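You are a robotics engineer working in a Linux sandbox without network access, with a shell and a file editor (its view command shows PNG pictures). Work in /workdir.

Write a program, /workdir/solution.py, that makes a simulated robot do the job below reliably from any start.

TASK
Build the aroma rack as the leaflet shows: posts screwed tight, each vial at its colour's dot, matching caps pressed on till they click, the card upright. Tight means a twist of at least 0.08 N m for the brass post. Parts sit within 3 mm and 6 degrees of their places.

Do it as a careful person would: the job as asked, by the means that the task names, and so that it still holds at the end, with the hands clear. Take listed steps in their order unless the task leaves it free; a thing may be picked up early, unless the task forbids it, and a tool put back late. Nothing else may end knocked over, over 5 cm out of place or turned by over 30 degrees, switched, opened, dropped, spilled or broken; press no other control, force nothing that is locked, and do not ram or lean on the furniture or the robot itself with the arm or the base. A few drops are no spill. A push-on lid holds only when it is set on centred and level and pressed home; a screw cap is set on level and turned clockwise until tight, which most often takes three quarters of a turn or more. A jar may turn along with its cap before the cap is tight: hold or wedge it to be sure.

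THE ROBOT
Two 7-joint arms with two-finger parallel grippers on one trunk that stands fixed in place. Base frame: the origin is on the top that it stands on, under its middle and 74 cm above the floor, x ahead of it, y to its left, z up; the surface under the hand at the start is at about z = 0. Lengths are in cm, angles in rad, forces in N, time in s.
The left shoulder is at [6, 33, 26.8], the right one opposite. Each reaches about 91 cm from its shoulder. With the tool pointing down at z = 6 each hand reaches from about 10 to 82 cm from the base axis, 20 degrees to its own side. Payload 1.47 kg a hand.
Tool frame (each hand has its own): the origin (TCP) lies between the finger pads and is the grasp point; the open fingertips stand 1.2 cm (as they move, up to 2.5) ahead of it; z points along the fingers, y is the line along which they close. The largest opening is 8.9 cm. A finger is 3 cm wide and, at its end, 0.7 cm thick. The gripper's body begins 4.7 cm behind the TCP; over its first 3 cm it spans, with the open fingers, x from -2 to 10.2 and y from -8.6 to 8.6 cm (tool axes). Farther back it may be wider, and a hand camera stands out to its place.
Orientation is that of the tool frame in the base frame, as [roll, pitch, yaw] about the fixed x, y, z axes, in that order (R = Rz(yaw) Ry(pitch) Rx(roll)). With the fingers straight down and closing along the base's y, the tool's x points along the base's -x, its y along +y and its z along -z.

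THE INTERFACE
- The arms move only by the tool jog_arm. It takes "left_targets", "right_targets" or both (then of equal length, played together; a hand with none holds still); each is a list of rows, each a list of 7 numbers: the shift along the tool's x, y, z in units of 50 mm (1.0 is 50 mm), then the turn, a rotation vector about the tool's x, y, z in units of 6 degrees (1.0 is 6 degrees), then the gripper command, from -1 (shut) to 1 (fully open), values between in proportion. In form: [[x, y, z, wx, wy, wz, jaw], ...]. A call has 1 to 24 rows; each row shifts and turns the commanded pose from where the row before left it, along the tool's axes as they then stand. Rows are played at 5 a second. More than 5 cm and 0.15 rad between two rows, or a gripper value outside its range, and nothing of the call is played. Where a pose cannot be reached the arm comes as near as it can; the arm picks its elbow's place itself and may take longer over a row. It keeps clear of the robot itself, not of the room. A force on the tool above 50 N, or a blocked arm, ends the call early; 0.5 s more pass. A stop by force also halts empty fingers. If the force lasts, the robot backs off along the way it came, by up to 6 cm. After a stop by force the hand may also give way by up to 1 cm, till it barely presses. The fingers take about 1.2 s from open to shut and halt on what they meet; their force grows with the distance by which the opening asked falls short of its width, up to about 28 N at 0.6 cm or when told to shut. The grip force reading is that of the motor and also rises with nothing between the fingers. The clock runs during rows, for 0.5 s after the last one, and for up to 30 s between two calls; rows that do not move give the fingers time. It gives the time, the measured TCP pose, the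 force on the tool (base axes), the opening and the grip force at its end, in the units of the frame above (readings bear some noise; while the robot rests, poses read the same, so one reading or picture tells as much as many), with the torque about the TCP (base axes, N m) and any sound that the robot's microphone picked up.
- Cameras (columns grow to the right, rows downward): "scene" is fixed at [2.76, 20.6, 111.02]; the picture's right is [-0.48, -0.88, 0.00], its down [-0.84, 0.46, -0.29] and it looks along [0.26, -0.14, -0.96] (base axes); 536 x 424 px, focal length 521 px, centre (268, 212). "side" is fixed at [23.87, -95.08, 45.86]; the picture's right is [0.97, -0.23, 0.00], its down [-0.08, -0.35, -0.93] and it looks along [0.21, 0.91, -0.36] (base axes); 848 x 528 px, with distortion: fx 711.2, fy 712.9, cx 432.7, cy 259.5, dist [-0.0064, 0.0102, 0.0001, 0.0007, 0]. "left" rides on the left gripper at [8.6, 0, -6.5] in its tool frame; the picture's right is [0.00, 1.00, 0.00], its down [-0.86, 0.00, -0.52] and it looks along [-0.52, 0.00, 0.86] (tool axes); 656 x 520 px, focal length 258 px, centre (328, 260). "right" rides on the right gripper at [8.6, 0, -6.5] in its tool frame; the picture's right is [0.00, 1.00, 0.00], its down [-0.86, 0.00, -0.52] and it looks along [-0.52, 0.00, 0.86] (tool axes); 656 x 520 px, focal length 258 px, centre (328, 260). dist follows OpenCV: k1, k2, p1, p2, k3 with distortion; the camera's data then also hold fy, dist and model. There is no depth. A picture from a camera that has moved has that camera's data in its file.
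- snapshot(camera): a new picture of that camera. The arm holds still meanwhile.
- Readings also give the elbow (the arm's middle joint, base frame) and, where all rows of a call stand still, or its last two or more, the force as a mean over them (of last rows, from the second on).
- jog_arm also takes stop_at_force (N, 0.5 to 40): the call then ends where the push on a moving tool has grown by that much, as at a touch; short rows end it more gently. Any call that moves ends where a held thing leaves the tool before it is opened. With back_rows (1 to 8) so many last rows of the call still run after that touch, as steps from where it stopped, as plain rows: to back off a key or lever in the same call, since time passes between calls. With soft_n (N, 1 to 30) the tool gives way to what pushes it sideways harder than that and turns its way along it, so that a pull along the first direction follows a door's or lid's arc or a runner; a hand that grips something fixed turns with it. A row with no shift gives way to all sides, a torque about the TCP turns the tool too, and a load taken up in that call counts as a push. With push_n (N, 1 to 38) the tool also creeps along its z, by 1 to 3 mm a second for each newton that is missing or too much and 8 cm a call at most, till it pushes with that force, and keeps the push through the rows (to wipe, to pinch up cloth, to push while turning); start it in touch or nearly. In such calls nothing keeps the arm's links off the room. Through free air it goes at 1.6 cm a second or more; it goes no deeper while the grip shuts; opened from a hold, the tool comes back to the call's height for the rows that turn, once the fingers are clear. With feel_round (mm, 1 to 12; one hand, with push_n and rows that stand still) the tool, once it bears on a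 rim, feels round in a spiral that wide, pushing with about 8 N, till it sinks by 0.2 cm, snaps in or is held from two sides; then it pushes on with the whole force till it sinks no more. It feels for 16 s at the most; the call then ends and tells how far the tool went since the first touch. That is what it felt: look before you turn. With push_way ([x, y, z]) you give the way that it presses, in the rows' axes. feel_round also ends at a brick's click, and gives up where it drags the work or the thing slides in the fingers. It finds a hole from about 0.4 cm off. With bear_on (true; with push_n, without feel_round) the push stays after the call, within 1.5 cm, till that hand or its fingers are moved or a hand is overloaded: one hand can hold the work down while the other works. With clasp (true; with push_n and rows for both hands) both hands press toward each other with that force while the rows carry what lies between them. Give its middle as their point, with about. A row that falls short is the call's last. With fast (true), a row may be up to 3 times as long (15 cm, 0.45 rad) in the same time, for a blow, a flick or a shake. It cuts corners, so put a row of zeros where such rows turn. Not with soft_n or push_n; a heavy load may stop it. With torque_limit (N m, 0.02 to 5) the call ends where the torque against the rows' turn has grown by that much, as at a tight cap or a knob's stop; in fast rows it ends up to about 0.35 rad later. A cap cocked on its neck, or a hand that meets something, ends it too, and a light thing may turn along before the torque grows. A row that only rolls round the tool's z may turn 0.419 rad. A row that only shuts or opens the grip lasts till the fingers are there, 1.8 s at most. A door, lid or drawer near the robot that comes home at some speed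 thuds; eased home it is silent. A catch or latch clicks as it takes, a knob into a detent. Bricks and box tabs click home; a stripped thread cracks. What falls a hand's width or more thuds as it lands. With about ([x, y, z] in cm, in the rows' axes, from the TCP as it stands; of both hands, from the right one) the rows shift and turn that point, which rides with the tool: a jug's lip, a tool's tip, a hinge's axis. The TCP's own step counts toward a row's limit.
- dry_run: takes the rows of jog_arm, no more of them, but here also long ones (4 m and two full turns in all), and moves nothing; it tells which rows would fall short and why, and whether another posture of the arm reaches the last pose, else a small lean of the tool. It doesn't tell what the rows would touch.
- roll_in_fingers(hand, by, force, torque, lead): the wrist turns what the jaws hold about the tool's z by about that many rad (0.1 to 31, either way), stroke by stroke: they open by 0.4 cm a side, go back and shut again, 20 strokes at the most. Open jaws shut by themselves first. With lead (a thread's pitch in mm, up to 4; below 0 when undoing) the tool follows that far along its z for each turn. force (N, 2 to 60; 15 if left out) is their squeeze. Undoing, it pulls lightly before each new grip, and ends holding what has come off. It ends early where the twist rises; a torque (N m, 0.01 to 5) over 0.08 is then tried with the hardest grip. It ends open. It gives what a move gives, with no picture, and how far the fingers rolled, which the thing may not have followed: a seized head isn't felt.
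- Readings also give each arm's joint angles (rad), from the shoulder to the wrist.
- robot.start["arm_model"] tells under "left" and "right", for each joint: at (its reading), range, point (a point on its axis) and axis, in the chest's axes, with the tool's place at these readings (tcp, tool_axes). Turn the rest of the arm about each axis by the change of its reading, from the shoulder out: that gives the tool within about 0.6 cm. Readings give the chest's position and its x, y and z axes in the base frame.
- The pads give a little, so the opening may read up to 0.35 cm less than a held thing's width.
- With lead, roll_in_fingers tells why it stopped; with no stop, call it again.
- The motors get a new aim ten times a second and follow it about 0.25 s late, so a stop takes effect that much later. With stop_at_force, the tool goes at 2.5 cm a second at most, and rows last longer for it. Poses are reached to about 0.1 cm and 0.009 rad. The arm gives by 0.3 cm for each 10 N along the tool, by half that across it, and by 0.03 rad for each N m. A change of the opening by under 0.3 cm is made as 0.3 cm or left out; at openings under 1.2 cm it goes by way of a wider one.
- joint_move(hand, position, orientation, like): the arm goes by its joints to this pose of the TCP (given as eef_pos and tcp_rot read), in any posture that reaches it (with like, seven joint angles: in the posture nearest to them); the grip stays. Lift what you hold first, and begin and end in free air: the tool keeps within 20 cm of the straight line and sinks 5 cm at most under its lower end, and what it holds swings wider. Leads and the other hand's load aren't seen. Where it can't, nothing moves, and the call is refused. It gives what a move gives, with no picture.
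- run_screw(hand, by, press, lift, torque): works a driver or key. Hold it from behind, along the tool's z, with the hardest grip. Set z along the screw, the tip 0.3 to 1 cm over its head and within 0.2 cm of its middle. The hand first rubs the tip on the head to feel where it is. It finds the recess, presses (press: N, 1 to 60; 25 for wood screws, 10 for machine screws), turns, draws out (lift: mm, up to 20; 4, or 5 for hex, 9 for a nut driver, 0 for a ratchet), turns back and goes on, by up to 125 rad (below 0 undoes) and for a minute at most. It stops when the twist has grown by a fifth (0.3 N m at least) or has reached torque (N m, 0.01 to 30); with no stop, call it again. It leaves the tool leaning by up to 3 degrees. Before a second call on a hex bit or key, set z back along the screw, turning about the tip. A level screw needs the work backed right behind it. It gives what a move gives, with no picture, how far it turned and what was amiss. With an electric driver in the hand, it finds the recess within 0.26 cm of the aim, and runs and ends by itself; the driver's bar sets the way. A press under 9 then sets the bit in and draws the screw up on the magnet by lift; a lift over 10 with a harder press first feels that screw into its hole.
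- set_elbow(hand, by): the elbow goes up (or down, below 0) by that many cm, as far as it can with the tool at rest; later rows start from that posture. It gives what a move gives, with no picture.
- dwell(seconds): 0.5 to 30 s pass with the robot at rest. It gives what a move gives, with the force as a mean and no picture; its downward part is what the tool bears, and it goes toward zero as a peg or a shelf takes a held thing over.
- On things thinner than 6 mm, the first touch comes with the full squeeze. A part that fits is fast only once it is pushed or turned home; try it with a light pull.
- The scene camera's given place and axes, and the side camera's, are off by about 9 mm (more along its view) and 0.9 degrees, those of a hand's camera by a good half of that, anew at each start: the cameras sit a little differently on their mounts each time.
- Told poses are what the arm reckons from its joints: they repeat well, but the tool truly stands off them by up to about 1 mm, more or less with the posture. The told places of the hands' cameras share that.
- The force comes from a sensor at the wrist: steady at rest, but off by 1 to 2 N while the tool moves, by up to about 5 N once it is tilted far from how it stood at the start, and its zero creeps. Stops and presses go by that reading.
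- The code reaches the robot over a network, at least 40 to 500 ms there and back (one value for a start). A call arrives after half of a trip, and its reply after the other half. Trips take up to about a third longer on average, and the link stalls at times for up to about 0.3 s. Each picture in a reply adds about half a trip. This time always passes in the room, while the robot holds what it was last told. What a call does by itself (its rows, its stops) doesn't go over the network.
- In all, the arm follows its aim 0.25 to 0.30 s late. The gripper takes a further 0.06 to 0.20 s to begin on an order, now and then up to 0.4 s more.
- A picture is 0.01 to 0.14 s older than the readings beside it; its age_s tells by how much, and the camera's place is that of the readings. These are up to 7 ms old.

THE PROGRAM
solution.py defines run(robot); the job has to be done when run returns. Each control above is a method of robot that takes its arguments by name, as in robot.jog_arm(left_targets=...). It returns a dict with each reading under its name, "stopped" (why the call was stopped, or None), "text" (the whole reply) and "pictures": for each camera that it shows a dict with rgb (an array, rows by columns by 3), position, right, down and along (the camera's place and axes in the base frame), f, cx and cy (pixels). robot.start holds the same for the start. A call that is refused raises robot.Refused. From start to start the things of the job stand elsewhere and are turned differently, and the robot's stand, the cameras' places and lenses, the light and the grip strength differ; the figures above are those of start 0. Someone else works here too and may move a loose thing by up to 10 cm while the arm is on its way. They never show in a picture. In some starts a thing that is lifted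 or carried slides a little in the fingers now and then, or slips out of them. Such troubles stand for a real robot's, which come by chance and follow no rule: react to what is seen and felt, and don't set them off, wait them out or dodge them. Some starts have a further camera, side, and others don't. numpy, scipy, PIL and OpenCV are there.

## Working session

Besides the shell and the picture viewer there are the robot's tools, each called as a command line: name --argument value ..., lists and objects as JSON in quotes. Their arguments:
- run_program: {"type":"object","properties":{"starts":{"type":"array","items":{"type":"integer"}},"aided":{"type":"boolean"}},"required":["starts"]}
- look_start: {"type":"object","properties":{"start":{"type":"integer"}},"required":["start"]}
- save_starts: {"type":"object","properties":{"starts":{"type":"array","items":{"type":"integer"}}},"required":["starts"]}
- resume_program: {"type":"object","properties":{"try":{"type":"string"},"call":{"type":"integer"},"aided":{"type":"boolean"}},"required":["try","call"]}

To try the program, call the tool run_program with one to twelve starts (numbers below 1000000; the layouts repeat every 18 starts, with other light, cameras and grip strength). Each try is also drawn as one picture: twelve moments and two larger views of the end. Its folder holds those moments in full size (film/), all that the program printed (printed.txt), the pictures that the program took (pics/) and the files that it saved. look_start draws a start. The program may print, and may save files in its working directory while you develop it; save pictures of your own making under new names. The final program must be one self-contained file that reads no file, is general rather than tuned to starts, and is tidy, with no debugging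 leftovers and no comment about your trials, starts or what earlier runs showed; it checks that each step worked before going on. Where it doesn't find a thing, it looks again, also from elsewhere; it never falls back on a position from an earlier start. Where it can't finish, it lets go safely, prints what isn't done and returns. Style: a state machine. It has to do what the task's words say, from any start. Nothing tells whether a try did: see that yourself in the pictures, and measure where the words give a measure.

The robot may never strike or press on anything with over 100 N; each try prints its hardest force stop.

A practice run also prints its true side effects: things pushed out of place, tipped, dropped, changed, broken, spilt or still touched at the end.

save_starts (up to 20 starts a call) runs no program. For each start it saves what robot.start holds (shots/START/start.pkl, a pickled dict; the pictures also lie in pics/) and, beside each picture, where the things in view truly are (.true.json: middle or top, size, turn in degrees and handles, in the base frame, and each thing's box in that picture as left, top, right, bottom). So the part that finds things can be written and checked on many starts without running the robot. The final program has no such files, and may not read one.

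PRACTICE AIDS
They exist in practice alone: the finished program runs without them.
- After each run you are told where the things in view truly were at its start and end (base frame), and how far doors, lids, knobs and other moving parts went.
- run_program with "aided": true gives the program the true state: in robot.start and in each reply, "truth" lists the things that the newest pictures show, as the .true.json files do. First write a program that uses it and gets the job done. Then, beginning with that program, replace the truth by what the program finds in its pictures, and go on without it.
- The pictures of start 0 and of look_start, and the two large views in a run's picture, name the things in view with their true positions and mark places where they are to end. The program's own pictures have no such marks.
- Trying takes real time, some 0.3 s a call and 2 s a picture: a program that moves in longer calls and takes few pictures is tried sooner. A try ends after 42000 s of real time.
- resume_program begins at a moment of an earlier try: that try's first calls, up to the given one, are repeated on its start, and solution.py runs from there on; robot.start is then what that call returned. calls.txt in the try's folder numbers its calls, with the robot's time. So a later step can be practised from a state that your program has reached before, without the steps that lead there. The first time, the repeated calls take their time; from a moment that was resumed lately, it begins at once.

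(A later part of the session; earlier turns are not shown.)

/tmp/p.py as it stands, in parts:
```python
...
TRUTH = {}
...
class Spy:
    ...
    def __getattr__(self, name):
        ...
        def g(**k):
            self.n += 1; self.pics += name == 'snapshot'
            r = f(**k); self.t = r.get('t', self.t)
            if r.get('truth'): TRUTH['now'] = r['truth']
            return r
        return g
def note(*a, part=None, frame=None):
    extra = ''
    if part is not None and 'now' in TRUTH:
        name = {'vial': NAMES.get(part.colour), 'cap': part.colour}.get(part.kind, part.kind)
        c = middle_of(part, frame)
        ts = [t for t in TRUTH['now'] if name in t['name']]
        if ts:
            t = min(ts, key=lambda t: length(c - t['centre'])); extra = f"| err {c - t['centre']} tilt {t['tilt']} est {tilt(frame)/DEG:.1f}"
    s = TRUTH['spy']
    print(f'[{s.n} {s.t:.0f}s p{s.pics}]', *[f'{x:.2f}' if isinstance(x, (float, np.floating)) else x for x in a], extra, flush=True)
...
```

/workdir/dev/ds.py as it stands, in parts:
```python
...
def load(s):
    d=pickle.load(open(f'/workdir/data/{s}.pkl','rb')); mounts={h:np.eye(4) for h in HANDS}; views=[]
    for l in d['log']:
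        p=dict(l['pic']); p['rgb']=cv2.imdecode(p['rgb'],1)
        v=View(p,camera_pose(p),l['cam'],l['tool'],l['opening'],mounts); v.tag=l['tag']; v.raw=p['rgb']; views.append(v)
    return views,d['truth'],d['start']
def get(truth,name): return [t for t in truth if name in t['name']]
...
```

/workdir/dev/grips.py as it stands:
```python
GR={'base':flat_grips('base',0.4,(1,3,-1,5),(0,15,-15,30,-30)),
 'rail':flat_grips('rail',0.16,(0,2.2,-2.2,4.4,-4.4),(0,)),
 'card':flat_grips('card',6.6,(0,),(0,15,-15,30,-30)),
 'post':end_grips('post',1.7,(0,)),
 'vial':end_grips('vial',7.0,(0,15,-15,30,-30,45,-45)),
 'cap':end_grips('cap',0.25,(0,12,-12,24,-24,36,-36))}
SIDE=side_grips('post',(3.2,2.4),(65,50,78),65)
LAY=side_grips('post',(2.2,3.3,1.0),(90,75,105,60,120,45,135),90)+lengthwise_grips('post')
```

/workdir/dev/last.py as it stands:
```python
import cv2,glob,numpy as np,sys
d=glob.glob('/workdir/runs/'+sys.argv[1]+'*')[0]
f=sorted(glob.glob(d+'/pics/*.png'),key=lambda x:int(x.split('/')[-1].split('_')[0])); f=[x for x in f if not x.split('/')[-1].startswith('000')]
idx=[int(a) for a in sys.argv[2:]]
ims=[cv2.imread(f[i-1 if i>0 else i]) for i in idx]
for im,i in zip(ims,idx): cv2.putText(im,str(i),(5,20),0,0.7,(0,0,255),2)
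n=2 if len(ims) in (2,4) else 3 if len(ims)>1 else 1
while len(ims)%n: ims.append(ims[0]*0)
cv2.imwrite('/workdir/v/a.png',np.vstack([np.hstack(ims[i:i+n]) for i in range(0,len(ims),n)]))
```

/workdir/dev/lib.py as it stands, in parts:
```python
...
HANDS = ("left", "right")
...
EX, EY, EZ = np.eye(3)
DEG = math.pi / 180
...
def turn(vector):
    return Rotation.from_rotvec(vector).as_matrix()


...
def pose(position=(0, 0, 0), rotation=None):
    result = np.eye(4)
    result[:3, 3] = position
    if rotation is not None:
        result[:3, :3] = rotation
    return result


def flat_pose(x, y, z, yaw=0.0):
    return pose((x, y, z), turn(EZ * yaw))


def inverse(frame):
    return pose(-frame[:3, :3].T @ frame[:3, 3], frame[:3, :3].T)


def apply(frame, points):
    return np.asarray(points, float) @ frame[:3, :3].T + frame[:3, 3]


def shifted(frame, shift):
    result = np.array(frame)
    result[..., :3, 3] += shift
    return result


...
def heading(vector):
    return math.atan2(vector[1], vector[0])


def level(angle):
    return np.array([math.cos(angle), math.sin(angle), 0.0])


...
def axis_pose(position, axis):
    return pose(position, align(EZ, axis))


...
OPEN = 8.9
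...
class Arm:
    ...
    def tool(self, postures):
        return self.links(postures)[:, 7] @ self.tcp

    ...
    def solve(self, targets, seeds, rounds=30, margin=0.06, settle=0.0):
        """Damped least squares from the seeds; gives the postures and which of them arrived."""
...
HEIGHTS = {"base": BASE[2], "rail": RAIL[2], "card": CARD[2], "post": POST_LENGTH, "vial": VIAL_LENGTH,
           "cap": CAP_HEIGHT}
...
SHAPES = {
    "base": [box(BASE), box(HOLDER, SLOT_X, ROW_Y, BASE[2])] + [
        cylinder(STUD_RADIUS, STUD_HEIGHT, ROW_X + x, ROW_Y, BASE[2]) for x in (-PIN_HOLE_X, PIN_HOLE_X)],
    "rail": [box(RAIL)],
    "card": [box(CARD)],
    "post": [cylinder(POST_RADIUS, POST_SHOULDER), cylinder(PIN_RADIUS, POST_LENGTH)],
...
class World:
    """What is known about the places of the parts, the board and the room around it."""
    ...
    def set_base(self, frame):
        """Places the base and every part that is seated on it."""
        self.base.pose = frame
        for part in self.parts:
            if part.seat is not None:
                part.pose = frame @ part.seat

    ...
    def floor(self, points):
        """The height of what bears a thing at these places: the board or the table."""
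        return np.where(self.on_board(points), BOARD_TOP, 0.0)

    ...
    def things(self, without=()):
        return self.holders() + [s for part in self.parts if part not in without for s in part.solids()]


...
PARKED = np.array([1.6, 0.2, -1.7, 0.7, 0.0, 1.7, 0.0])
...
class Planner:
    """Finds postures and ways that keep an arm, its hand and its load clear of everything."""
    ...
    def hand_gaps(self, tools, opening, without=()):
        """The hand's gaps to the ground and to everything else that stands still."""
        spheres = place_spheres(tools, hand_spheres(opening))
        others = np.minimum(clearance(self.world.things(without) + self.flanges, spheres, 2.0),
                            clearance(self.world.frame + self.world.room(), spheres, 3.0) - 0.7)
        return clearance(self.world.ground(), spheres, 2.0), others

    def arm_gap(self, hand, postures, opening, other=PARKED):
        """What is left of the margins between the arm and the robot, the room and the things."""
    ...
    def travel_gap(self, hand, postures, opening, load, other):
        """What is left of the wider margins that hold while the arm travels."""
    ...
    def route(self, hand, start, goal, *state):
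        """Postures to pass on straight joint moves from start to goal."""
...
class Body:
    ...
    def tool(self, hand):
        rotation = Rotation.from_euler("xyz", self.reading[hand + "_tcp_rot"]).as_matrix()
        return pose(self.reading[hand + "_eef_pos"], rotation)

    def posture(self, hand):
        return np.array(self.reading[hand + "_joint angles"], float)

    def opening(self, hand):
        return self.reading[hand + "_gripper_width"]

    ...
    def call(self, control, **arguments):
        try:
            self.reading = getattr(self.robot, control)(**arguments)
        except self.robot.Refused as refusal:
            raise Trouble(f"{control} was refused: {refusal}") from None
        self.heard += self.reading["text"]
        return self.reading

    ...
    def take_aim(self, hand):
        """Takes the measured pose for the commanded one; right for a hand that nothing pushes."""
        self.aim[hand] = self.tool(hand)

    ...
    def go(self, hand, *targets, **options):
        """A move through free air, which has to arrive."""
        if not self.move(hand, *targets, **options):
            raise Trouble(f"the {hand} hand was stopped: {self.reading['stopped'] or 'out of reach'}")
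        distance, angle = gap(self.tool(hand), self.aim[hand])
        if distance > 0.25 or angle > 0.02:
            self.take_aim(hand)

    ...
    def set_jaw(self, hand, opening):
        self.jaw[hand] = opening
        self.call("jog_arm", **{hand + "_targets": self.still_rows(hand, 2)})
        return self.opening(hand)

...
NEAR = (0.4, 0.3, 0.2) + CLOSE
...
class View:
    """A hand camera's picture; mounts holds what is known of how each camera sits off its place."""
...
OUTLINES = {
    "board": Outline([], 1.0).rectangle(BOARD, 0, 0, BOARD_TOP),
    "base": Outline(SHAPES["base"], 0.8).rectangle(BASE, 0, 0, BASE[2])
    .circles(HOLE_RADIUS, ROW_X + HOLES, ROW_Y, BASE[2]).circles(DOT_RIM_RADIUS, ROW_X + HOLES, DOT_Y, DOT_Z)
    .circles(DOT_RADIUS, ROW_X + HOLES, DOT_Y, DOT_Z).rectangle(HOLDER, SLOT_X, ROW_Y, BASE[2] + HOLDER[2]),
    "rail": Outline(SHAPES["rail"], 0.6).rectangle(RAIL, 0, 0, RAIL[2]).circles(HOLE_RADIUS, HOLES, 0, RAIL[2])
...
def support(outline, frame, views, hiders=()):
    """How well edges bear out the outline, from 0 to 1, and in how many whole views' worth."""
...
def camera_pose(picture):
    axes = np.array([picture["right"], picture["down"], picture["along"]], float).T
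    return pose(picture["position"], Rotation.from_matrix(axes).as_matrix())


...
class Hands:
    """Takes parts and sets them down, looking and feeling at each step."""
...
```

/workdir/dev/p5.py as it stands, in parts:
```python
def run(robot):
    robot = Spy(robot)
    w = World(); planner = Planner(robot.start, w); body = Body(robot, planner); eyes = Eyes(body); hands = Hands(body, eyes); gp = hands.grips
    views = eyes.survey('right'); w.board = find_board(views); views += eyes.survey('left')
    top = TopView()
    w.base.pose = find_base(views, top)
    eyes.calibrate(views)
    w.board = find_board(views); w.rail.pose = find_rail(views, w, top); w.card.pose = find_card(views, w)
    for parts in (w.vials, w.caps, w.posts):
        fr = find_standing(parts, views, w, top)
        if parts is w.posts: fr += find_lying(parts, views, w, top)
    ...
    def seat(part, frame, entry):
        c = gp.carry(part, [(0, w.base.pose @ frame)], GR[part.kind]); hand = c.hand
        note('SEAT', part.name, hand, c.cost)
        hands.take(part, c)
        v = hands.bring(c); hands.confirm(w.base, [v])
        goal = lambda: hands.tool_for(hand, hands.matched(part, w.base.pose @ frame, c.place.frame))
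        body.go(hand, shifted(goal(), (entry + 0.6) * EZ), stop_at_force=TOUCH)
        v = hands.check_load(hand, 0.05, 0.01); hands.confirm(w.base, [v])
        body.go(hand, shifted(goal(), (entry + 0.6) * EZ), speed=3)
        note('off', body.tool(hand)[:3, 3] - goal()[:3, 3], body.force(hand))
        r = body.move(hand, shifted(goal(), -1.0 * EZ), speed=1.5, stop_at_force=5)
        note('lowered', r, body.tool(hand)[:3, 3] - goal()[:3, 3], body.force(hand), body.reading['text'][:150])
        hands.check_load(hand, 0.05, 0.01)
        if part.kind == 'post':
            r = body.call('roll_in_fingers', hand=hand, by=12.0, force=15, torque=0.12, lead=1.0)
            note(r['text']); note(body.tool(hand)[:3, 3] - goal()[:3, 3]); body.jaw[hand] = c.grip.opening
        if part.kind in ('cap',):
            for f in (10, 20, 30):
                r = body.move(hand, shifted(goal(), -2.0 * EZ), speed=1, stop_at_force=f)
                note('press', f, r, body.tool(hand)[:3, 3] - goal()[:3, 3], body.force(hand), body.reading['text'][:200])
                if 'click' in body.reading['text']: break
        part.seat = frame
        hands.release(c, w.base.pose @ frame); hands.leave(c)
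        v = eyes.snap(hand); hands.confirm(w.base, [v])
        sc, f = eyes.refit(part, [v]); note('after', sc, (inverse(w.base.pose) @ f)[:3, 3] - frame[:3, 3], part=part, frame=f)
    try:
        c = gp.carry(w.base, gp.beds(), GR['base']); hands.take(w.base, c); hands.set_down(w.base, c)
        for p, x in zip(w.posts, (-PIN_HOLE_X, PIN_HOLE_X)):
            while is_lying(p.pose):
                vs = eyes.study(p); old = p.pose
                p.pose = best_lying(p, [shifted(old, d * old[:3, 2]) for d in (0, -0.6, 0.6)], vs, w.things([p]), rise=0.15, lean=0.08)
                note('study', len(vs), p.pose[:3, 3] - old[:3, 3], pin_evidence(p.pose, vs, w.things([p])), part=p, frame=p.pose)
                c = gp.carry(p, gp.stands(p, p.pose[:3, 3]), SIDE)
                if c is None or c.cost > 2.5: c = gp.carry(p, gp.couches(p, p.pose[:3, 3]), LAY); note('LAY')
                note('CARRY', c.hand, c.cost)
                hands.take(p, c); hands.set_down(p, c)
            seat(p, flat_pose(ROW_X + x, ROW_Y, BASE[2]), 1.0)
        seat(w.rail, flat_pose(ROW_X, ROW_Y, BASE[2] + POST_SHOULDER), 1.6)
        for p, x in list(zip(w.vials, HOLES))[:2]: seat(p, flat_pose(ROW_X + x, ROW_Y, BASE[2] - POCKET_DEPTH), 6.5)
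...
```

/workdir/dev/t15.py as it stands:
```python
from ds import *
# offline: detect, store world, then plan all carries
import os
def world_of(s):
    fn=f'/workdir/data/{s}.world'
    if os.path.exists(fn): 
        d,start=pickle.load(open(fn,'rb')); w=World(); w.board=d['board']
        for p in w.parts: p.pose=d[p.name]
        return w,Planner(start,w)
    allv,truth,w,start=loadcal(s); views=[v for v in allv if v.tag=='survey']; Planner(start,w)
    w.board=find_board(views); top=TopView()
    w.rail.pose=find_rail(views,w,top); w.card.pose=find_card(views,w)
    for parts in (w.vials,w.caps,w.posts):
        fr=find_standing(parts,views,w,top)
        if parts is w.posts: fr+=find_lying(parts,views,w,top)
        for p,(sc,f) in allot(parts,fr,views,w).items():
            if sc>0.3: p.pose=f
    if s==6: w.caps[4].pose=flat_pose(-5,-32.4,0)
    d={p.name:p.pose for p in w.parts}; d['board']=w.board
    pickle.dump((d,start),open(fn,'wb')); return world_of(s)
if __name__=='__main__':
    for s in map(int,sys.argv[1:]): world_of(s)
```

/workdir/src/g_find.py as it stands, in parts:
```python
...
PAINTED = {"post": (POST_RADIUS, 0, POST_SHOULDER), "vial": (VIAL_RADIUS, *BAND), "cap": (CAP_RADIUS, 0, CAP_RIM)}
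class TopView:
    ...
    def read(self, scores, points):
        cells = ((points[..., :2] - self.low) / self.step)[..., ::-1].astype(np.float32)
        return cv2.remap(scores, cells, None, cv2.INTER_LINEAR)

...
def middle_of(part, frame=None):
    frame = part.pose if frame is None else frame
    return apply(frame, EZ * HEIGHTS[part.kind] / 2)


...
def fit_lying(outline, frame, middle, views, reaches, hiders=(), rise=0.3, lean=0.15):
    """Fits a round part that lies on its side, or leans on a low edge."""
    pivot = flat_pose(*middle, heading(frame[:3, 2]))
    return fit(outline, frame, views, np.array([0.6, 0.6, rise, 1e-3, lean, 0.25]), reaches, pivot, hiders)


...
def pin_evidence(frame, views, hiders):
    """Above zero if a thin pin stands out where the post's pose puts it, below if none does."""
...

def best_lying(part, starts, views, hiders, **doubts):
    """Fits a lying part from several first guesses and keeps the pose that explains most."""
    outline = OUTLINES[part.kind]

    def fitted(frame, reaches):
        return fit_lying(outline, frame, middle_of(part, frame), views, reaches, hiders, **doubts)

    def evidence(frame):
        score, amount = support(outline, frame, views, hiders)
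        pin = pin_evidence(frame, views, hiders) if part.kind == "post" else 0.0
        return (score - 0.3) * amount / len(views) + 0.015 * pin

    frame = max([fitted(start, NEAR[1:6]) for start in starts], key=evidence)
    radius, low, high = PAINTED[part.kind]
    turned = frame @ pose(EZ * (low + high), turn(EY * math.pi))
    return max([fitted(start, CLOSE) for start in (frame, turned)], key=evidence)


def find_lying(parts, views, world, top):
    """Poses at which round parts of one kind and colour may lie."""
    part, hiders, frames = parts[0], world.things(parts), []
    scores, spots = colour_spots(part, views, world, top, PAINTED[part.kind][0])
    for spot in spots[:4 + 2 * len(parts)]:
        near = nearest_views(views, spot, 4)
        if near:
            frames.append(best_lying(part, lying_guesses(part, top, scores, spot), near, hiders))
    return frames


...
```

```bash
cd /workdir; grep '^\[' runs/016_start11/printed.txt | cut -c1-250; python dev/last.py 016_start15 31 32
```

```text
[82 162s p25] confirm base 0.86 [ 0.01  0.01 -0.01] | err [ 0.08  0.08 -0.63] tilt 4 est 3.5
[85 167s p26] confirm base 0.81 [ 0.02 -0.01  0.  ] | err [ 0.09  0.08 -0.62] tilt 4 est 3.8
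[87 170s p26] grip 7.80 27.80 [-0.08 -0.25  0.76] 
[88 170s p27] in hand 0.78 [-0.07  0.03 -0.02] [ 0.08 -0.08 -0.13] 7.80 | err [ 0.09  0.05 -0.64] tilt 4 est 3.9
[91 174s p28] in hand 0.80 [-0.01  0.    0.  ] [ 0.02 -0.04 -0.01] 7.80 | err [ 0.03  0.01 -0.54] tilt 4 est 3.7
[94 177s p29] in hand 0.77 [-0.  0.  0.] [ 0.01  0.08 -0.02] 7.80 | err [ 0.06  0.02 -0.55] tilt 0 est 0.2
[96 183s p29] set down True [0.03 0.   0.04] [-0.5 -0.9 -1.2] 
[99 186s p30] confirm base 0.83 [0.01 0.03 0.  ] | err [ 0.02  0.08 -0.6 ] tilt 0 est 0.0
[105 196s p32] study 2 [-0.13 -0.06  0.1 ] 18.03 | err [0.07 0.09 0.07] tilt 90 est 90.1
[105 196s p32] CARRY right 1.50 
[108 202s p33] confirm post 1 0.85 [-0.07 -0.   -0.04] | err [-0.01  0.08  0.06] tilt 90 est 89.8
[111 208s p34] confirm post 1 0.75 [ 0.02 -0.03  0.04] | err [0.01 0.05 0.1 ] tilt 90 est 89.7
[113 211s p34] grip 1.56 28.40 [0.16 0.03 0.34] 
[114 211s p35] in hand 0.67 [ 0.02  0.06 -0.01] [ 0.02 -0.16  0.11] 1.56 | err [0.06 0.07 0.12] tilt 90 est 89.9
[117 214s p36] in hand 0.67 [ 0.11  0.01 -0.08] [0.01 0.53 0.04] 1.56 | err [-0.04 -0.1   0.13] tilt 90 est 89.4
[121 223s p37] in hand 0.64 [ 0.01 -0.   -0.  ] [0.01 0.07 0.01] 1.56 | err [0.08 0.02 0.14] tilt 1 est 0.3
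[123 231s p37] set down True [0.01 0.01 0.19] [ 0.  -0.1  0.8] 
[126 235s p38] confirm post 1 0.64 [-0.09  0.11 -0.  ] | err [-0.    0.08  0.  ] tilt 0 est 0.1
[126 235s p38] SEAT post 1 left 0.00 
[130 244s p39] confirm post 1 0.77 [-0.05 -0.05 -0.  ] | err [-0.05  0.02 -0.  ] tilt 0 est 0.2
[133 252s p40] confirm post 1 0.76 [-0.02 -0.01  0.  ] | err [-0.08 -0.    0.  ] tilt 0 est 0.4
[135 255s p40] grip 1.59 28.20 [-0.19  0.48  0.7 ] 
[136 255s p41] in hand 0.72 [-0.01 -0.01 -0.03] [-0.03  0.02  0.  ] 1.59 | err [-0.05  0.04 -0.03] tilt 0 est 0.4
[139 260s p42] in hand 0.85 [ 0.09  0.02 -0.13] [-0.06 -0.31 -0.  ] 1.59 | err [ 0.09 -0.06  0.11] tilt 0 est 0.7
[142 263s p43] in hand 0.81 [ 0.02  0.   -0.05] [-0.03 -0.42 -0.  ] 1.59 | err [-0.07 -0.1   0.16] tilt 0 est 0.8
[142 263s p43] confirm base 0.89 [-0.06 -0.02 -0.  ] | err [-0.05  0.06 -0.6 ] tilt 0 est 0.0
[144 268s p44] in hand 0.79 [-0.   -0.01 -0.  ] [ 0.02 -0.06 -0.  ] 1.59 | err [-0.   -0.12  0.16] tilt 1 est 0.2
[144 268s p44] confirm base 0.87 [ 0.01 -0.01 -0.  ] | err [-0.04  0.05 -0.6 ] tilt 0 est 0.0
[145 269s p44] off [-0.02  0.03  1.59] [-0.1  0.1  0. ] 
[146 271s p44] lowered False [ 0.08 -0.06  0.59] [-0.4  0.4  1.2] t: 271.1
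[147 271s p45] in hand 0.76 [-0.03  0.    0.01] [-0.01 -0.53  0.  ] 1.59 | err [-0.   -0.1   0.17] tilt 0 est 0.7
[148 311s p45] t: 311.4
[148 311s p45] [ 0.02 -0.01  0.46] 
[151 315s p46] confirm base 0.84 [0.07 0.08 0.  ] | err [ 0.13  0.03 -0.59] tilt 0 est 0.0
[151 315s p46] after 0.86 [0.03 0.07 0.  ] | err [ 0.13  0.   -0.2 ] tilt 0 est 0.1
[152 318s p46] visit the left arm has no free way 
[153 320s p46] visit the left arm has no free way 
[153 320s p46] no view ['left', 'right'] [13.31 21.77  6.49] 
[153 320s p46] visit the left arm has no free way 
[153 320s p46] visit the left arm has no free way 
[153 320s p46] no view ['left', 'right'] [13.31 21.77  6.49] 
```

View /workdir/v/a.png

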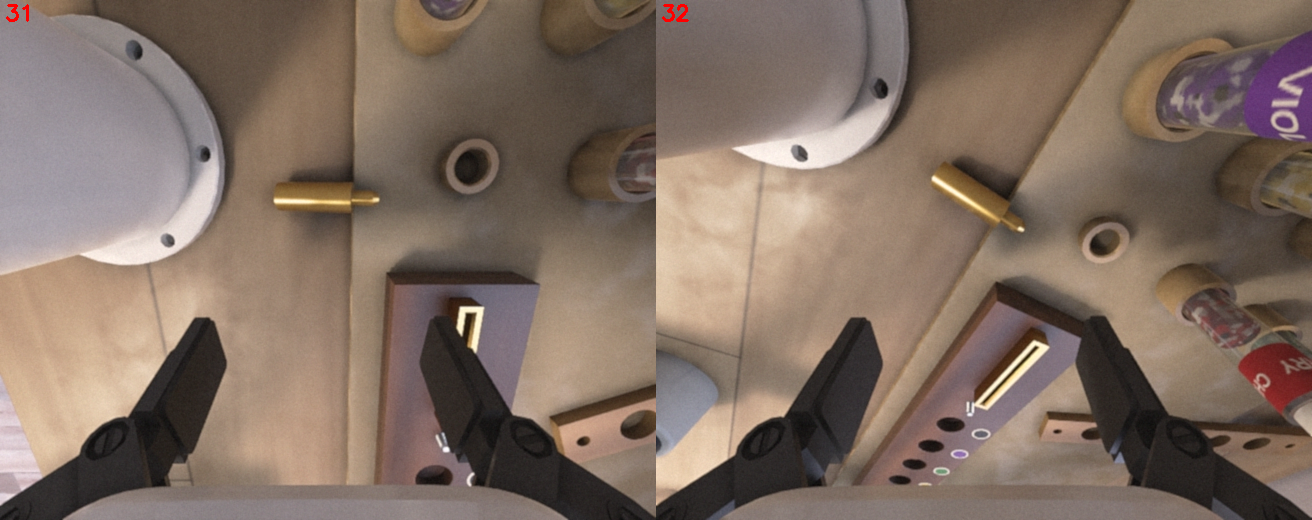

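```bash
cd /workdir; cat > dev/t19.py <<'E'
from t15 import *
w,pl=world_of(11); w.set_base(flat_pose(28.7,-0.7,0.9,-math.pi/2)); w.posts[0].pose=flat_pose(29,15.9,3.3)
arm=pl.arms['left']; q=np.array([1.183, -0.401, -0.63, 2.871, -0.391, 0.634, -2.976]); T=arm.tool(q[None])[0]; print(T)
for dz in (0,3,6,12):
    q2,ok=arm.solve(shifted(T,dz*EZ)[None],q); print(dz,q2,ok,pl.travel_gap('left',q2,3.2,None,PARKED),pl.arm_gap('left',q2,3.2),pl.hand_gaps(arm.tool(q2),OPEN), pl.travel_gap('left',q2,OPEN,None,PARKED))
print(pl.route('left',q2[0],PARKED,OPEN,None,PARKED))
print([ (p.name,p.pose[:3,3]) for p in w.parts])
E
cd dev; python t19.py; cd ..; tail -8 runs/016_start11/calls.txt; python dev/last.py 016_start11 44 45 46
```

```text
[[-0.73  0.68  0.   28.99]
 [ 0.68  0.73 -0.01 16.08]
 [-0.   -0.   -1.    7.55]
 [ 0.    0.    0.    1.  ]]
0 [[ 1.18 -0.4  -0.63  2.87 -0.39  0.63 -2.98]] [ True] [-1.84] [4.49] (array([2.]), array([-0.01])) [-2.51]
3 [[ 1.17 -0.51 -0.59  2.84 -0.39  0.78 -2.96]] [ True] [-1.44] [2.09] (array([2.]), array([0.86])) [-1.64]
6 [[ 1.16 -0.6  -0.56  2.79 -0.38  0.91 -2.95]] [ True] [-1.15] [0.35] (array([2.]), array([2.])) [-1.15]
12 [[ 1.18 -0.71 -0.5   2.68 -0.35  1.13 -2.94]] [ True] [-3.07] [-1.57] (array([2.]), array([2.])) [-3.07]
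146 271.1 s jog_arm
147 271.2 s snapshot
148 311.4 s roll_in_fingers
149 313.0 s jog_arm
150 315.3 s jog_arm
151 315.5 s snapshot
152 317.9 s jog_arm
153 320.2 s jog_armTraceback (most recent call last):
  File "/workdir/dev/t19.py", line 6, in <module>
    print(pl.route('left',q2[0],PARKED,OPEN,None,PARKED))
          ~~~~~~~~^^^^^^^^^^^^^^^^^^^^^^^^^^^^^^^^^^^^^^
  File "/workdir/dev/lib.py", line 565, in route
    raise Trouble(f"the {hand} arm has no free way")
lib.Trouble: the left arm has no free way
```

View /workdir/v/a.png

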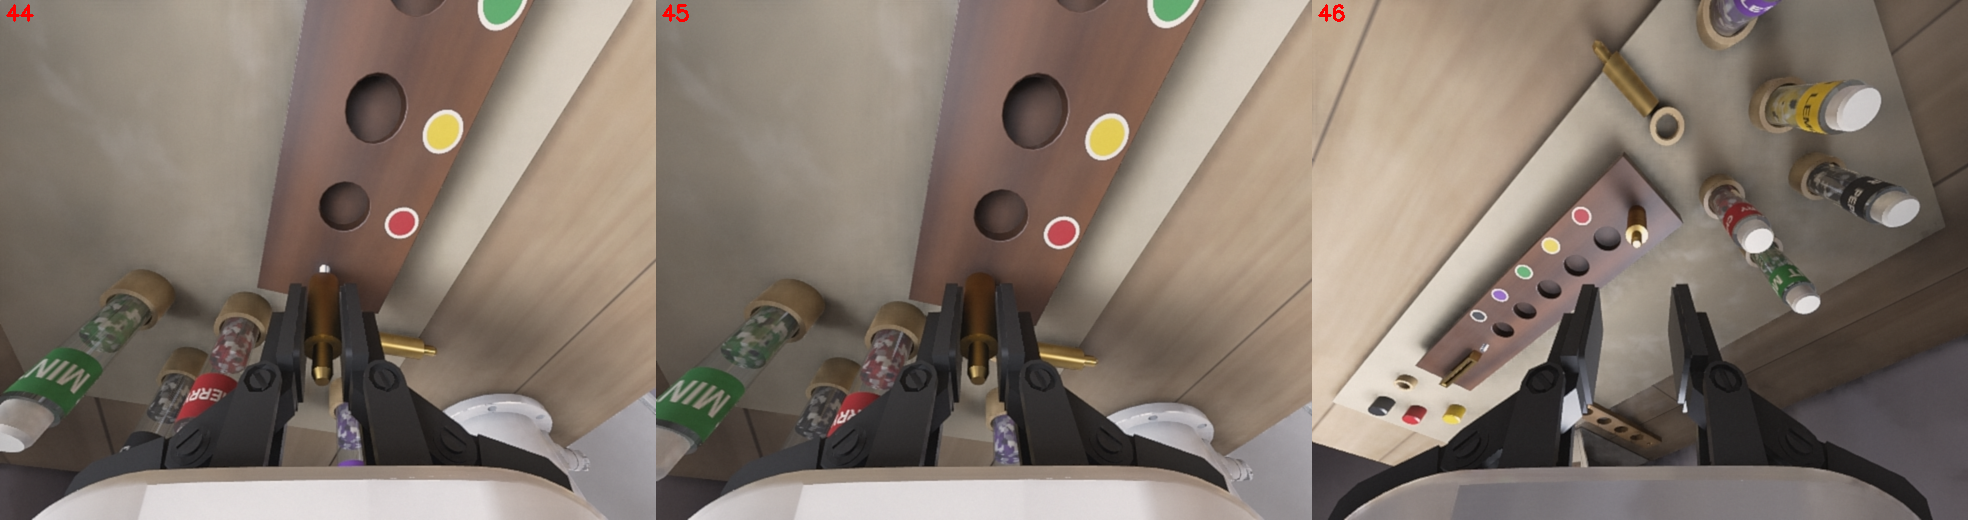

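```bash
cd /workdir; python - <<'E'
s=open('src/g_find.py').read()
i=s.index("def best_lying("); j=s.index("def find_lying(")
s=s[:i]+'''def rested(part, frame, world):
    """The pose in which a round part that lies about there comes to rest on table and board."""
    stations = np.linspace(0, HEIGHTS[part.kind], 29)
    radii = np.max([np.where(stations <= 2 * solid.half[2] + 0.15, solid.half[0], 0) for solid in SHAPES[part.kind]], 0)
    stations -= HEIGHTS[part.kind] / 2
    middle, along = middle_of(part, frame), level(heading(frame[:3, 2]))
    leans = np.arange(-24, 24.1, 0.5) * DEG
    floors = world.floor(middle + np.outer(stations, along))
    heights = (floors + np.outer(1 / np.cos(leans), radii) - np.outer(np.sin(leans), stations)).max(1)
    best = np.argmin(heights + np.sin(leans) * (radii ** 2 @ stations) / (radii ** 2).sum())
    axis = along * math.cos(leans[best]) + EZ * math.sin(leans[best])
    return axis_pose(np.array([*middle[:2], heights[best]]) + stations[0] * axis, axis)


def best_lying(part, starts, views, world, hiders):
    """Fits a lying part from several first guesses and keeps the pose that explains most."""
    outline, (_, low, high) = OUTLINES[part.kind], PAINTED[part.kind]

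    def fitted(frame, reaches, rise=0.04):
        return fit_lying(outline, frame, middle_of(part, frame), views, reaches, hiders, rise, rise / 2)

    def evidence(frame):
        score, amount = support(outline, frame, views, hiders)
        pin = pin_evidence(frame, views, hiders) if part.kind == "post" else 0.0
        hover = middle_of(part, frame)[2] - middle_of(part, rested(part, frame, world))[2]
        return (score - 0.3) * amount / len(views) + 0.015 * pin - 0.06 * min(abs(hover), 1) + 0.4 * min(hover + 0.1, 0)

    frame = max([fitted(rested(part, start, world), NEAR[1:6]) for start in starts], key=evidence)
    ends = [frame, frame @ pose(EZ * (low + high), turn(EY * math.pi))]
    ends = [fitted(rested(part, end, world), NEAR[1:]) for end in ends]
    raised = [fitted(shifted(end, rise * EZ), NEAR, 0.3) for end in ends for rise in (0, 0.6) if len(views) > 1]
    return max(ends + raised, key=evidence)


'''+s[j:]
s=s.replace("spot), near, hiders))","spot), near, world, hiders))")
open('src/g_find.py','w').write(s)
s=open('dev/p5.py').read()
s=s.replace("vs, w.things([p]), rise=0.15, lean=0.08)","vs, w, w.things([p]))")
s=s.replace("""            r = body.call('roll_in_fingers', hand=hand, by=12.0, force=15, torque=0.12, lead=1.0)
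            note(r['text']); note(body.tool(hand)[:3, 3] - goal()[:3, 3]); body.jaw[hand] = c.grip.opening
""","""            T0 = body.tool(hand)
            for _ in range(3):
                r = body.call('roll_in_fingers', hand=hand, by=20.0, force=15, torque=0.12, lead=1.0)
                note('roll', r['stopped'], r['text'][r['text'].index('fingers rolled'):], body.tool(hand)[:3, 3] - goal()[:3, 3], body.posture(hand)); body.jaw[hand] = c.grip.opening
                if r['fingers rolled'] < 19: break
            body.take_aim(hand); body.set_jaw(hand, c.grip.opening)
            a = body.posture(hand)[6] - j7
            note('back', a)
            body.go(hand, *[body.aim[hand] @ flat_pose(0, 0, 0, -a * k / 4 * SG[hand]) for k in (1, 2, 3, 4)]); note(body.posture(hand))
""").replace("        if part.kind == 'post':\n","        if part.kind == 'post':\n            j7 = body.posture(hand)[6]; SG = {h: np.sign(planner.arms[h].axis[6] @ planner.arms[h].tcp[:3, 2]) for h in HANDS}\n")
s=s.replace("hands = Hands(body, eyes);","hands = Hands(body, eyes); TRUTH['eyes'] = eyes;").replace("body.reading['text'][:150]","body.reading['stopped'], sound(body)").replace("body.reading['text'][:200]","sound(body)")
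open('dev/p5.py','w').write(s)
s=open('dev/note.py').read()
s=s.replace("""            return r
""","""            if name == 'snapshot' and 'eyes' in TRUTH:
                e = TRUTH['eyes']; h = k['camera']; p = dict(r['pictures'][h]); p['rgb'] = cv2.imencode('.png', np.asarray(p['rgb']))[1]
                with open('state.pkl', 'ab') as f_:
                    pickle.dump(dict(n=self.pics, hand=h, pic=p, mounts=dict(e.mounts), tfc=e.tool_from_camera[h], opening=e.body.opening(h), board=e.world.board,
                        poses={q.name: q.pose for q in e.world.parts}, seats={q.name: q.seat for q in e.world.parts}, truth=r.get('truth'), load=e.body.load[h] and (e.body.load[h][0].name, e.body.load[h][1]),
                        q={x: e.body.posture(x) for x in HANDS}), f_)
            return r
""")
s=s.replace("""    s = TRUTH['spy']""","""            if a[0] == 'in hand':
                b = TRUTH['eyes'].body; h = [h for h in HANDS if b.load[h]][0]; extra += f" true in hand {apply(inverse(b.tool(h)), t['centre'])}"
    s = TRUTH['spy']""")
s+='''
def sound(body):
    known = ('left_', 'right_', 'chest', 't:')
    return ' | '.join(l for l in body.reading['text'].splitlines() if not l.startswith(known) and not l.startswith('stopped in row'))
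'''
open('dev/note.py','w').write(s)
E
cat >> dev/ds.py <<'E'
import glob
def states(run):
    d=glob.glob('/workdir/runs/'+run+'*')[0]; out={}
    with open(d+'/state.pkl','rb') as f:
        while True:
            try: s=pickle.load(f)
            except EOFError: break
            out[s['n']]=s
    return out
def view_of(s,mounts=None):
    p=dict(s['pic']); p['rgb']=cv2.imdecode(p['rgb'],1); told=camera_pose(p)
    v=View(p,told,s['hand'],told@s['tfc'],s['opening'],mounts or s['mounts']); v.raw=p['rgb']; return v
def world_at(s):
    w=World(); w.board=s['board']; pl=Planner(pickle.load(open('/workdir/data/3.world','rb'))[1],w)
    for p in w.parts: p.pose=s['poses'][p.name]; p.seat=s['seats'][p.name]
    return w,pl
E
cat dev/note.py dev/grips.py dev/p5.py > /tmp/p.py; dev/build.sh /tmp/p.py
```

```text
(no output)
```

run_program --starts '[15,11]' --aided true

```text
start 15: the program ran to its end; ended at 327 s after 151 calls; force stops 0; side effects: aroma post0 is still touched; picture: runs/017_start15/film.png
truly, at the start (base frame, cm): aroma rack base middle [21.1, 7.5, 2.6], turned 82.0 degrees; holed rail middle [47.9, 18.7, 1.4], turned -157.0 degrees; cherry vial middle [33.2, 32.2, 5.8], turned -90.0 degrees; lemon vial middle [30.2, 39.2, 5.8], turned -90.0 degrees; mint vial middle [40.2, 32.2, 5.8], turned -90.0 degrees; violet vial middle [23.2, 39.2, 5.8], turned -90.0 degrees; pepper vial middle [37.2, 39.2, 5.8], turned -90.0 degrees; key card middle [45.2, -20.8, 5.4], turned -90.0 degrees; brass post middle [18.2, 30.7, 1.4], turned -180.0 degrees; brass post middle [15.7, -13.5, 0.8], turned -34.0 degrees; red vial cap middle [30.2, -24.8, 1.8], turned -90.0 degrees; yellow vial cap middle [34.9, -19.6, 1.8], turned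 56.0 degrees; green vial cap middle [39.6, -25.2, 1.8], turned 82.0 degrees; purple vial cap middle [41.5, -16.9, 1.8], turned 104.0 degrees; black vial cap middle [24.5, -30.0, 1.8], turned -152.0 degrees; beige work board middle [35.7, 7.2, 1.6], turned -90.0 degrees
truly, at the end (base frame, cm): aroma rack base middle [25.7, 7.2, 2.6], turned 90.0 degrees; holed rail middle [47.9, 18.7, 1.4], turned -157.0 degrees; cherry vial middle [33.2, 32.2, 5.8], turned -90.0 degrees; lemon vial middle [30.2, 39.2, 5.8], turned -90.0 degrees; mint vial middle [40.2, 32.2, 5.8], turned -90.0 degrees; violet vial middle [23.2, 39.2, 5.8], turned -90.0 degrees; pepper vial middle [37.2, 39.2, 5.8], turned -90.0 degrees; key card middle [45.2, -20.8, 5.4], turned -90.0 degrees; brass post middle [25.4, -9.3, 7.4], turned -74.0 degrees; brass post middle [15.7, -13.6, 0.8], turned -35.0 degrees; red vial cap middle [30.2, -24.8, 1.8], turned -90.0 degrees; yellow vial cap middle [34.9, -19.6, 1.8], turned 56.0 degrees; green vial cap middle [39.6, -25.2, 1.8], turned 82.0 degrees; purple vial cap middle [41.5, -16.9, 1.8], turned 104.0 degrees; black vial cap middle [24.5, -30.0, 1.8], turned -152.0 degrees; beige work board middle [35.7, 7.2, 1.6], turned -90.0 degrees
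.01  0.33]
[98 217s p28] in hand 0.82 [-0.01 -0.    0.01] [ 0.07  0.03 -0.01] 7.81 | err [-0.04  0.05 -0.51] tilt 0 est 0.1 true in hand [-1.05  0.04  0.37]
[101 221s p29] in hand 0.82 [ 0.01 -0.   -0.01] [0.03 0.   0.01] 7.81 | err [ 0.02  0.03 -0.49] tilt 0 est 0.4 true in hand [-1.   -0.04  0.4 ]
[103 228s p29] set down True [-0.03 -0.01  0.11] [-0.2 -0.9 -2.1] 
[106 231s p30] confirm base 0.82 [-0.07  0.01  0.01] | err [-0.03  0.03 -0.59] tilt 0 est 0.0
[112 241s p32] study 2 [ 0.01 -0.03  0.11] 15.60 | err [0.05 0.02 0.16] tilt 77 est 77.2
[112 241s p32] CARRY right 0.29 
[116 249s p33] confirm post 1 0.71 [ 0.05 -0.03 -0.03] | err [0.09 0.01 0.14] tilt 77 est 77.0
[119 258s p34] confirm post 1 0.64 [-0.    0.02  0.03] | err [0.09 0.03 0.14] tilt 77 est 77.5
[121 263s p34] grip 1.60 28.20 [ 0.14 -0.23 -0.09] 
[122 263s p35] in hand 0.51 [-0.02  0.08 -0.03] [-0.03 -0.07  0.04] 1.60 | err [0.1  0.1  0.18] tilt 77 est 77.6 true in hand [0.39 0.05 2.43]
[125 268s p36] in hand 0.66 [0.03 0.03 0.01] [-0.03  0.74 -0.04] 1.60 | err [0.11 0.05 0.16] tilt 77 est 76.8 true in hand [0.35 0.03 2.43]
[128 276s p37] in hand 0.71 [ 0.1   0.01 -0.07] [-0.01  0.34 -0.01] 1.60 | err [ 0.12 -0.04  0.32] tilt 0 est 0.9 true in hand [0.33 0.02 2.47]
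[130 285s p37] set down True [-0.03 -0.03  0.29] [-0.1 -0.3  0.9] 
[133 289s p38] confirm post 1 0.59 [-0.17 -0.03 -0.  ] | err [-0.03 -0.01 -0.  ] tilt 0 est 0.1
[133 289s p38] SEAT post 1 left 0.00 
[137 299s p39] confirm post 1 0.76 [-0.03  0.09 -0.  ] | err [-0.06  0.07 -0.  ] tilt 0 est 0.2
[140 309s p40] confirm post 1 0.76 [-0.03  0.04  0.01] | err [-0.1   0.11  0.01] tilt 0 est 0.1
[142 313s p40] grip 1.60 27.80 [-0.23  0.2  -0.16] 
[143 313s p41] in hand 0.81 [ 0.04 -0.01 -0.02] [-0.05  0.24  0.  ] 1.60 | err [-0.05  0.1   0.03] tilt 1 est 0.2 true in hand [0.14 0.02 1.44]
[146 318s p42] in hand 0.90 [ 0.07 -0.   -0.09] [-0.05 -0.6  -0.  ] 1.60 | err [0.06 0.   0.12] tilt 0 est 0.5 true in hand [0.09 0.   1.45]
[149 322s p43] in hand 0.81 [ 0.04 -0.02 -0.02] [ 0.06  0.19 -0.  ] 1.60 | err [0.08 0.01 0.1 ] tilt 0 est 0.3 true in hand [0.12 0.06 1.4 ]
[149 322s p43] confirm base 0.58 [0.05 0.07 0.  ] | err [ 0.02  0.1  -0.59] tilt 0 est 0.0
[151 326s p44] in hand 0.81 [-0.02  0.01  0.  ] [-0.02 -0.24  0.  ] 1.60 | err [0.05 0.   0.17] tilt 1 est 0.1 true in hand [0.14 0.02 1.41]
[151 326s p44] confirm base 0.36 [0.05 0.02 0.01] | err [ 0.07  0.12 -0.58] tilt 0 est 0.0
[151 326s p44] TROUBLE the base is not at its place

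start 11: the program ran to its end; ended at 207 s after 111 calls; force stops 0; side effects: none; picture: runs/017_start11/film.png
truly, at the start (base frame, cm): aroma rack base middle [18.9, -2.1, 2.6], turned -118.0 degrees; holed rail middle [52.7, -13.8, 1.3], turned 176.0 degrees; cherry vial middle [33.2, 22.2, 5.8], turned -90.0 degrees; lemon vial middle [30.2, 29.2, 5.8], turned -90.0 degrees; mint vial middle [40.2, 22.2, 5.8], turned -90.0 degrees; violet vial middle [23.2, 29.2, 5.8], turned -90.0 degrees; pepper vial middle [37.2, 29.2, 5.8], turned -90.0 degrees; key card middle [45.2, -30.8, 5.4], turned -90.0 degrees; brass post middle [21.2, 21.8, 1.7], turned 180.0 degrees; brass post middle [27.6, -24.7, 1.7], turned -123.0 degrees; red vial cap middle [30.2, -34.8, 1.8], turned -90.0 degrees; yellow vial cap middle [34.5, -29.9, 1.8], turned -72.0 degrees; green vial cap middle [41.8, -35.1, 1.8], turned 153.0 degrees; purple vial cap middle [40.0, -26.7, 1.8], turned 163.0 degrees; black vial cap middle [25.6, -36.0, 1.8], turned -130.0 degrees; beige work board middle [35.7, -2.8, 1.6], turned -90.0 degrees
truly, at the end (base frame, cm): aroma rack base middle [28.6, -0.8, 2.6], turned -90.0 degrees; holed rail middle [52.7, -13.8, 1.3], turned 176.0 degrees; cherry vial middle [33.2, 22.2, 5.8], turned -90.0 degrees; lemon vial middle [30.2, 29.2, 5.8], turned -90.0 degrees; mint vial middle [40.2, 22.2, 5.8], turned -90.0 degrees; violet vial middle [23.2, 29.2, 5.8], turned -90.0 degrees; pepper vial middle [37.2, 29.2, 5.8], turned -90.0 degrees; key card middle [45.2, -30.8, 5.4], turned -90.0 degrees; brass post middle [21.2, 21.9, 1.7], turned 93.0 degrees; brass post middle [27.4, -24.8, 1.7], turned -174.0 degrees; red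 vial cap middle [30.2, -34.8, 1.8], turned -90.0 degrees; yellow vial cap middle [34.5, -29.9, 1.8], turned -72.0 degrees; green vial cap middle [41.8, -35.1, 1.8], turned 153.0 degrees; purple vial cap middle [40.0, -26.7, 1.8], turned 163.0 degrees; black vial cap middle [25.6, -36.0, 1.8], turned -130.0 degrees; beige work board middle [35.7, -2.8, 1.6], turned -90.0 degrees
[82 159s p25] confirm base 0.86 [-0.01 -0.01  0.  ] | err [ 0.05  0.07 -0.61] tilt 4 est 3.5
[85 165s p26] confirm base 0.79 [ 0.02 -0.02  0.03] | err [ 0.07  0.06 -0.59] tilt 4 est 3.9
[87 168s p26] grip 7.80 27.60 [-0.31 -0.11  0.85] 
[88 168s p27] in hand 0.79 [-0.04  0.02  0.  ] [ 0.04 -0.09 -0.17] 7.80 | err [ 0.05  0.02 -0.6 ] tilt 4 est 3.8 true in hand [0.94 0.03 0.29]
[91 172s p28] in hand 0.81 [-0.  0.  0.] [ 0.02 -0.02 -0.01] 7.80 | err [ 0.08 -0.02 -0.5 ] tilt 4 est 3.8 true in hand [ 0.99 -0.03  0.35]
[94 175s p29] in hand 0.78 [-0.  0.  0.] [-0.    0.06 -0.01] 7.80 | err [ 0.04  0.06 -0.52] tilt 1 est 0.4 true in hand [ 0.94 -0.01  0.36]
[96 181s p29] set down True [-0.06  0.01  0.03] [ 0.2  0.2 -3.4] 
[99 184s p30] confirm base 0.83 [-0.07  0.06  0.02] | err [ 0.04  0.08 -0.58] tilt 0 est 0.0
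[105 194s p32] study 2 [-0.13 -0.05  0.11] 18.14 | err [0.06 0.09 0.13] tilt 90 est 90.5
[105 194s p32] CARRY left 1.31 
[111 207s p33] confirm post 1 0.84 [-0.09 -0.04 -0.08] | err [-0.04  0.04  0.09] tilt 90 est 89.6
[111 207s p33] TROUBLE the post 1 needs another grip
```

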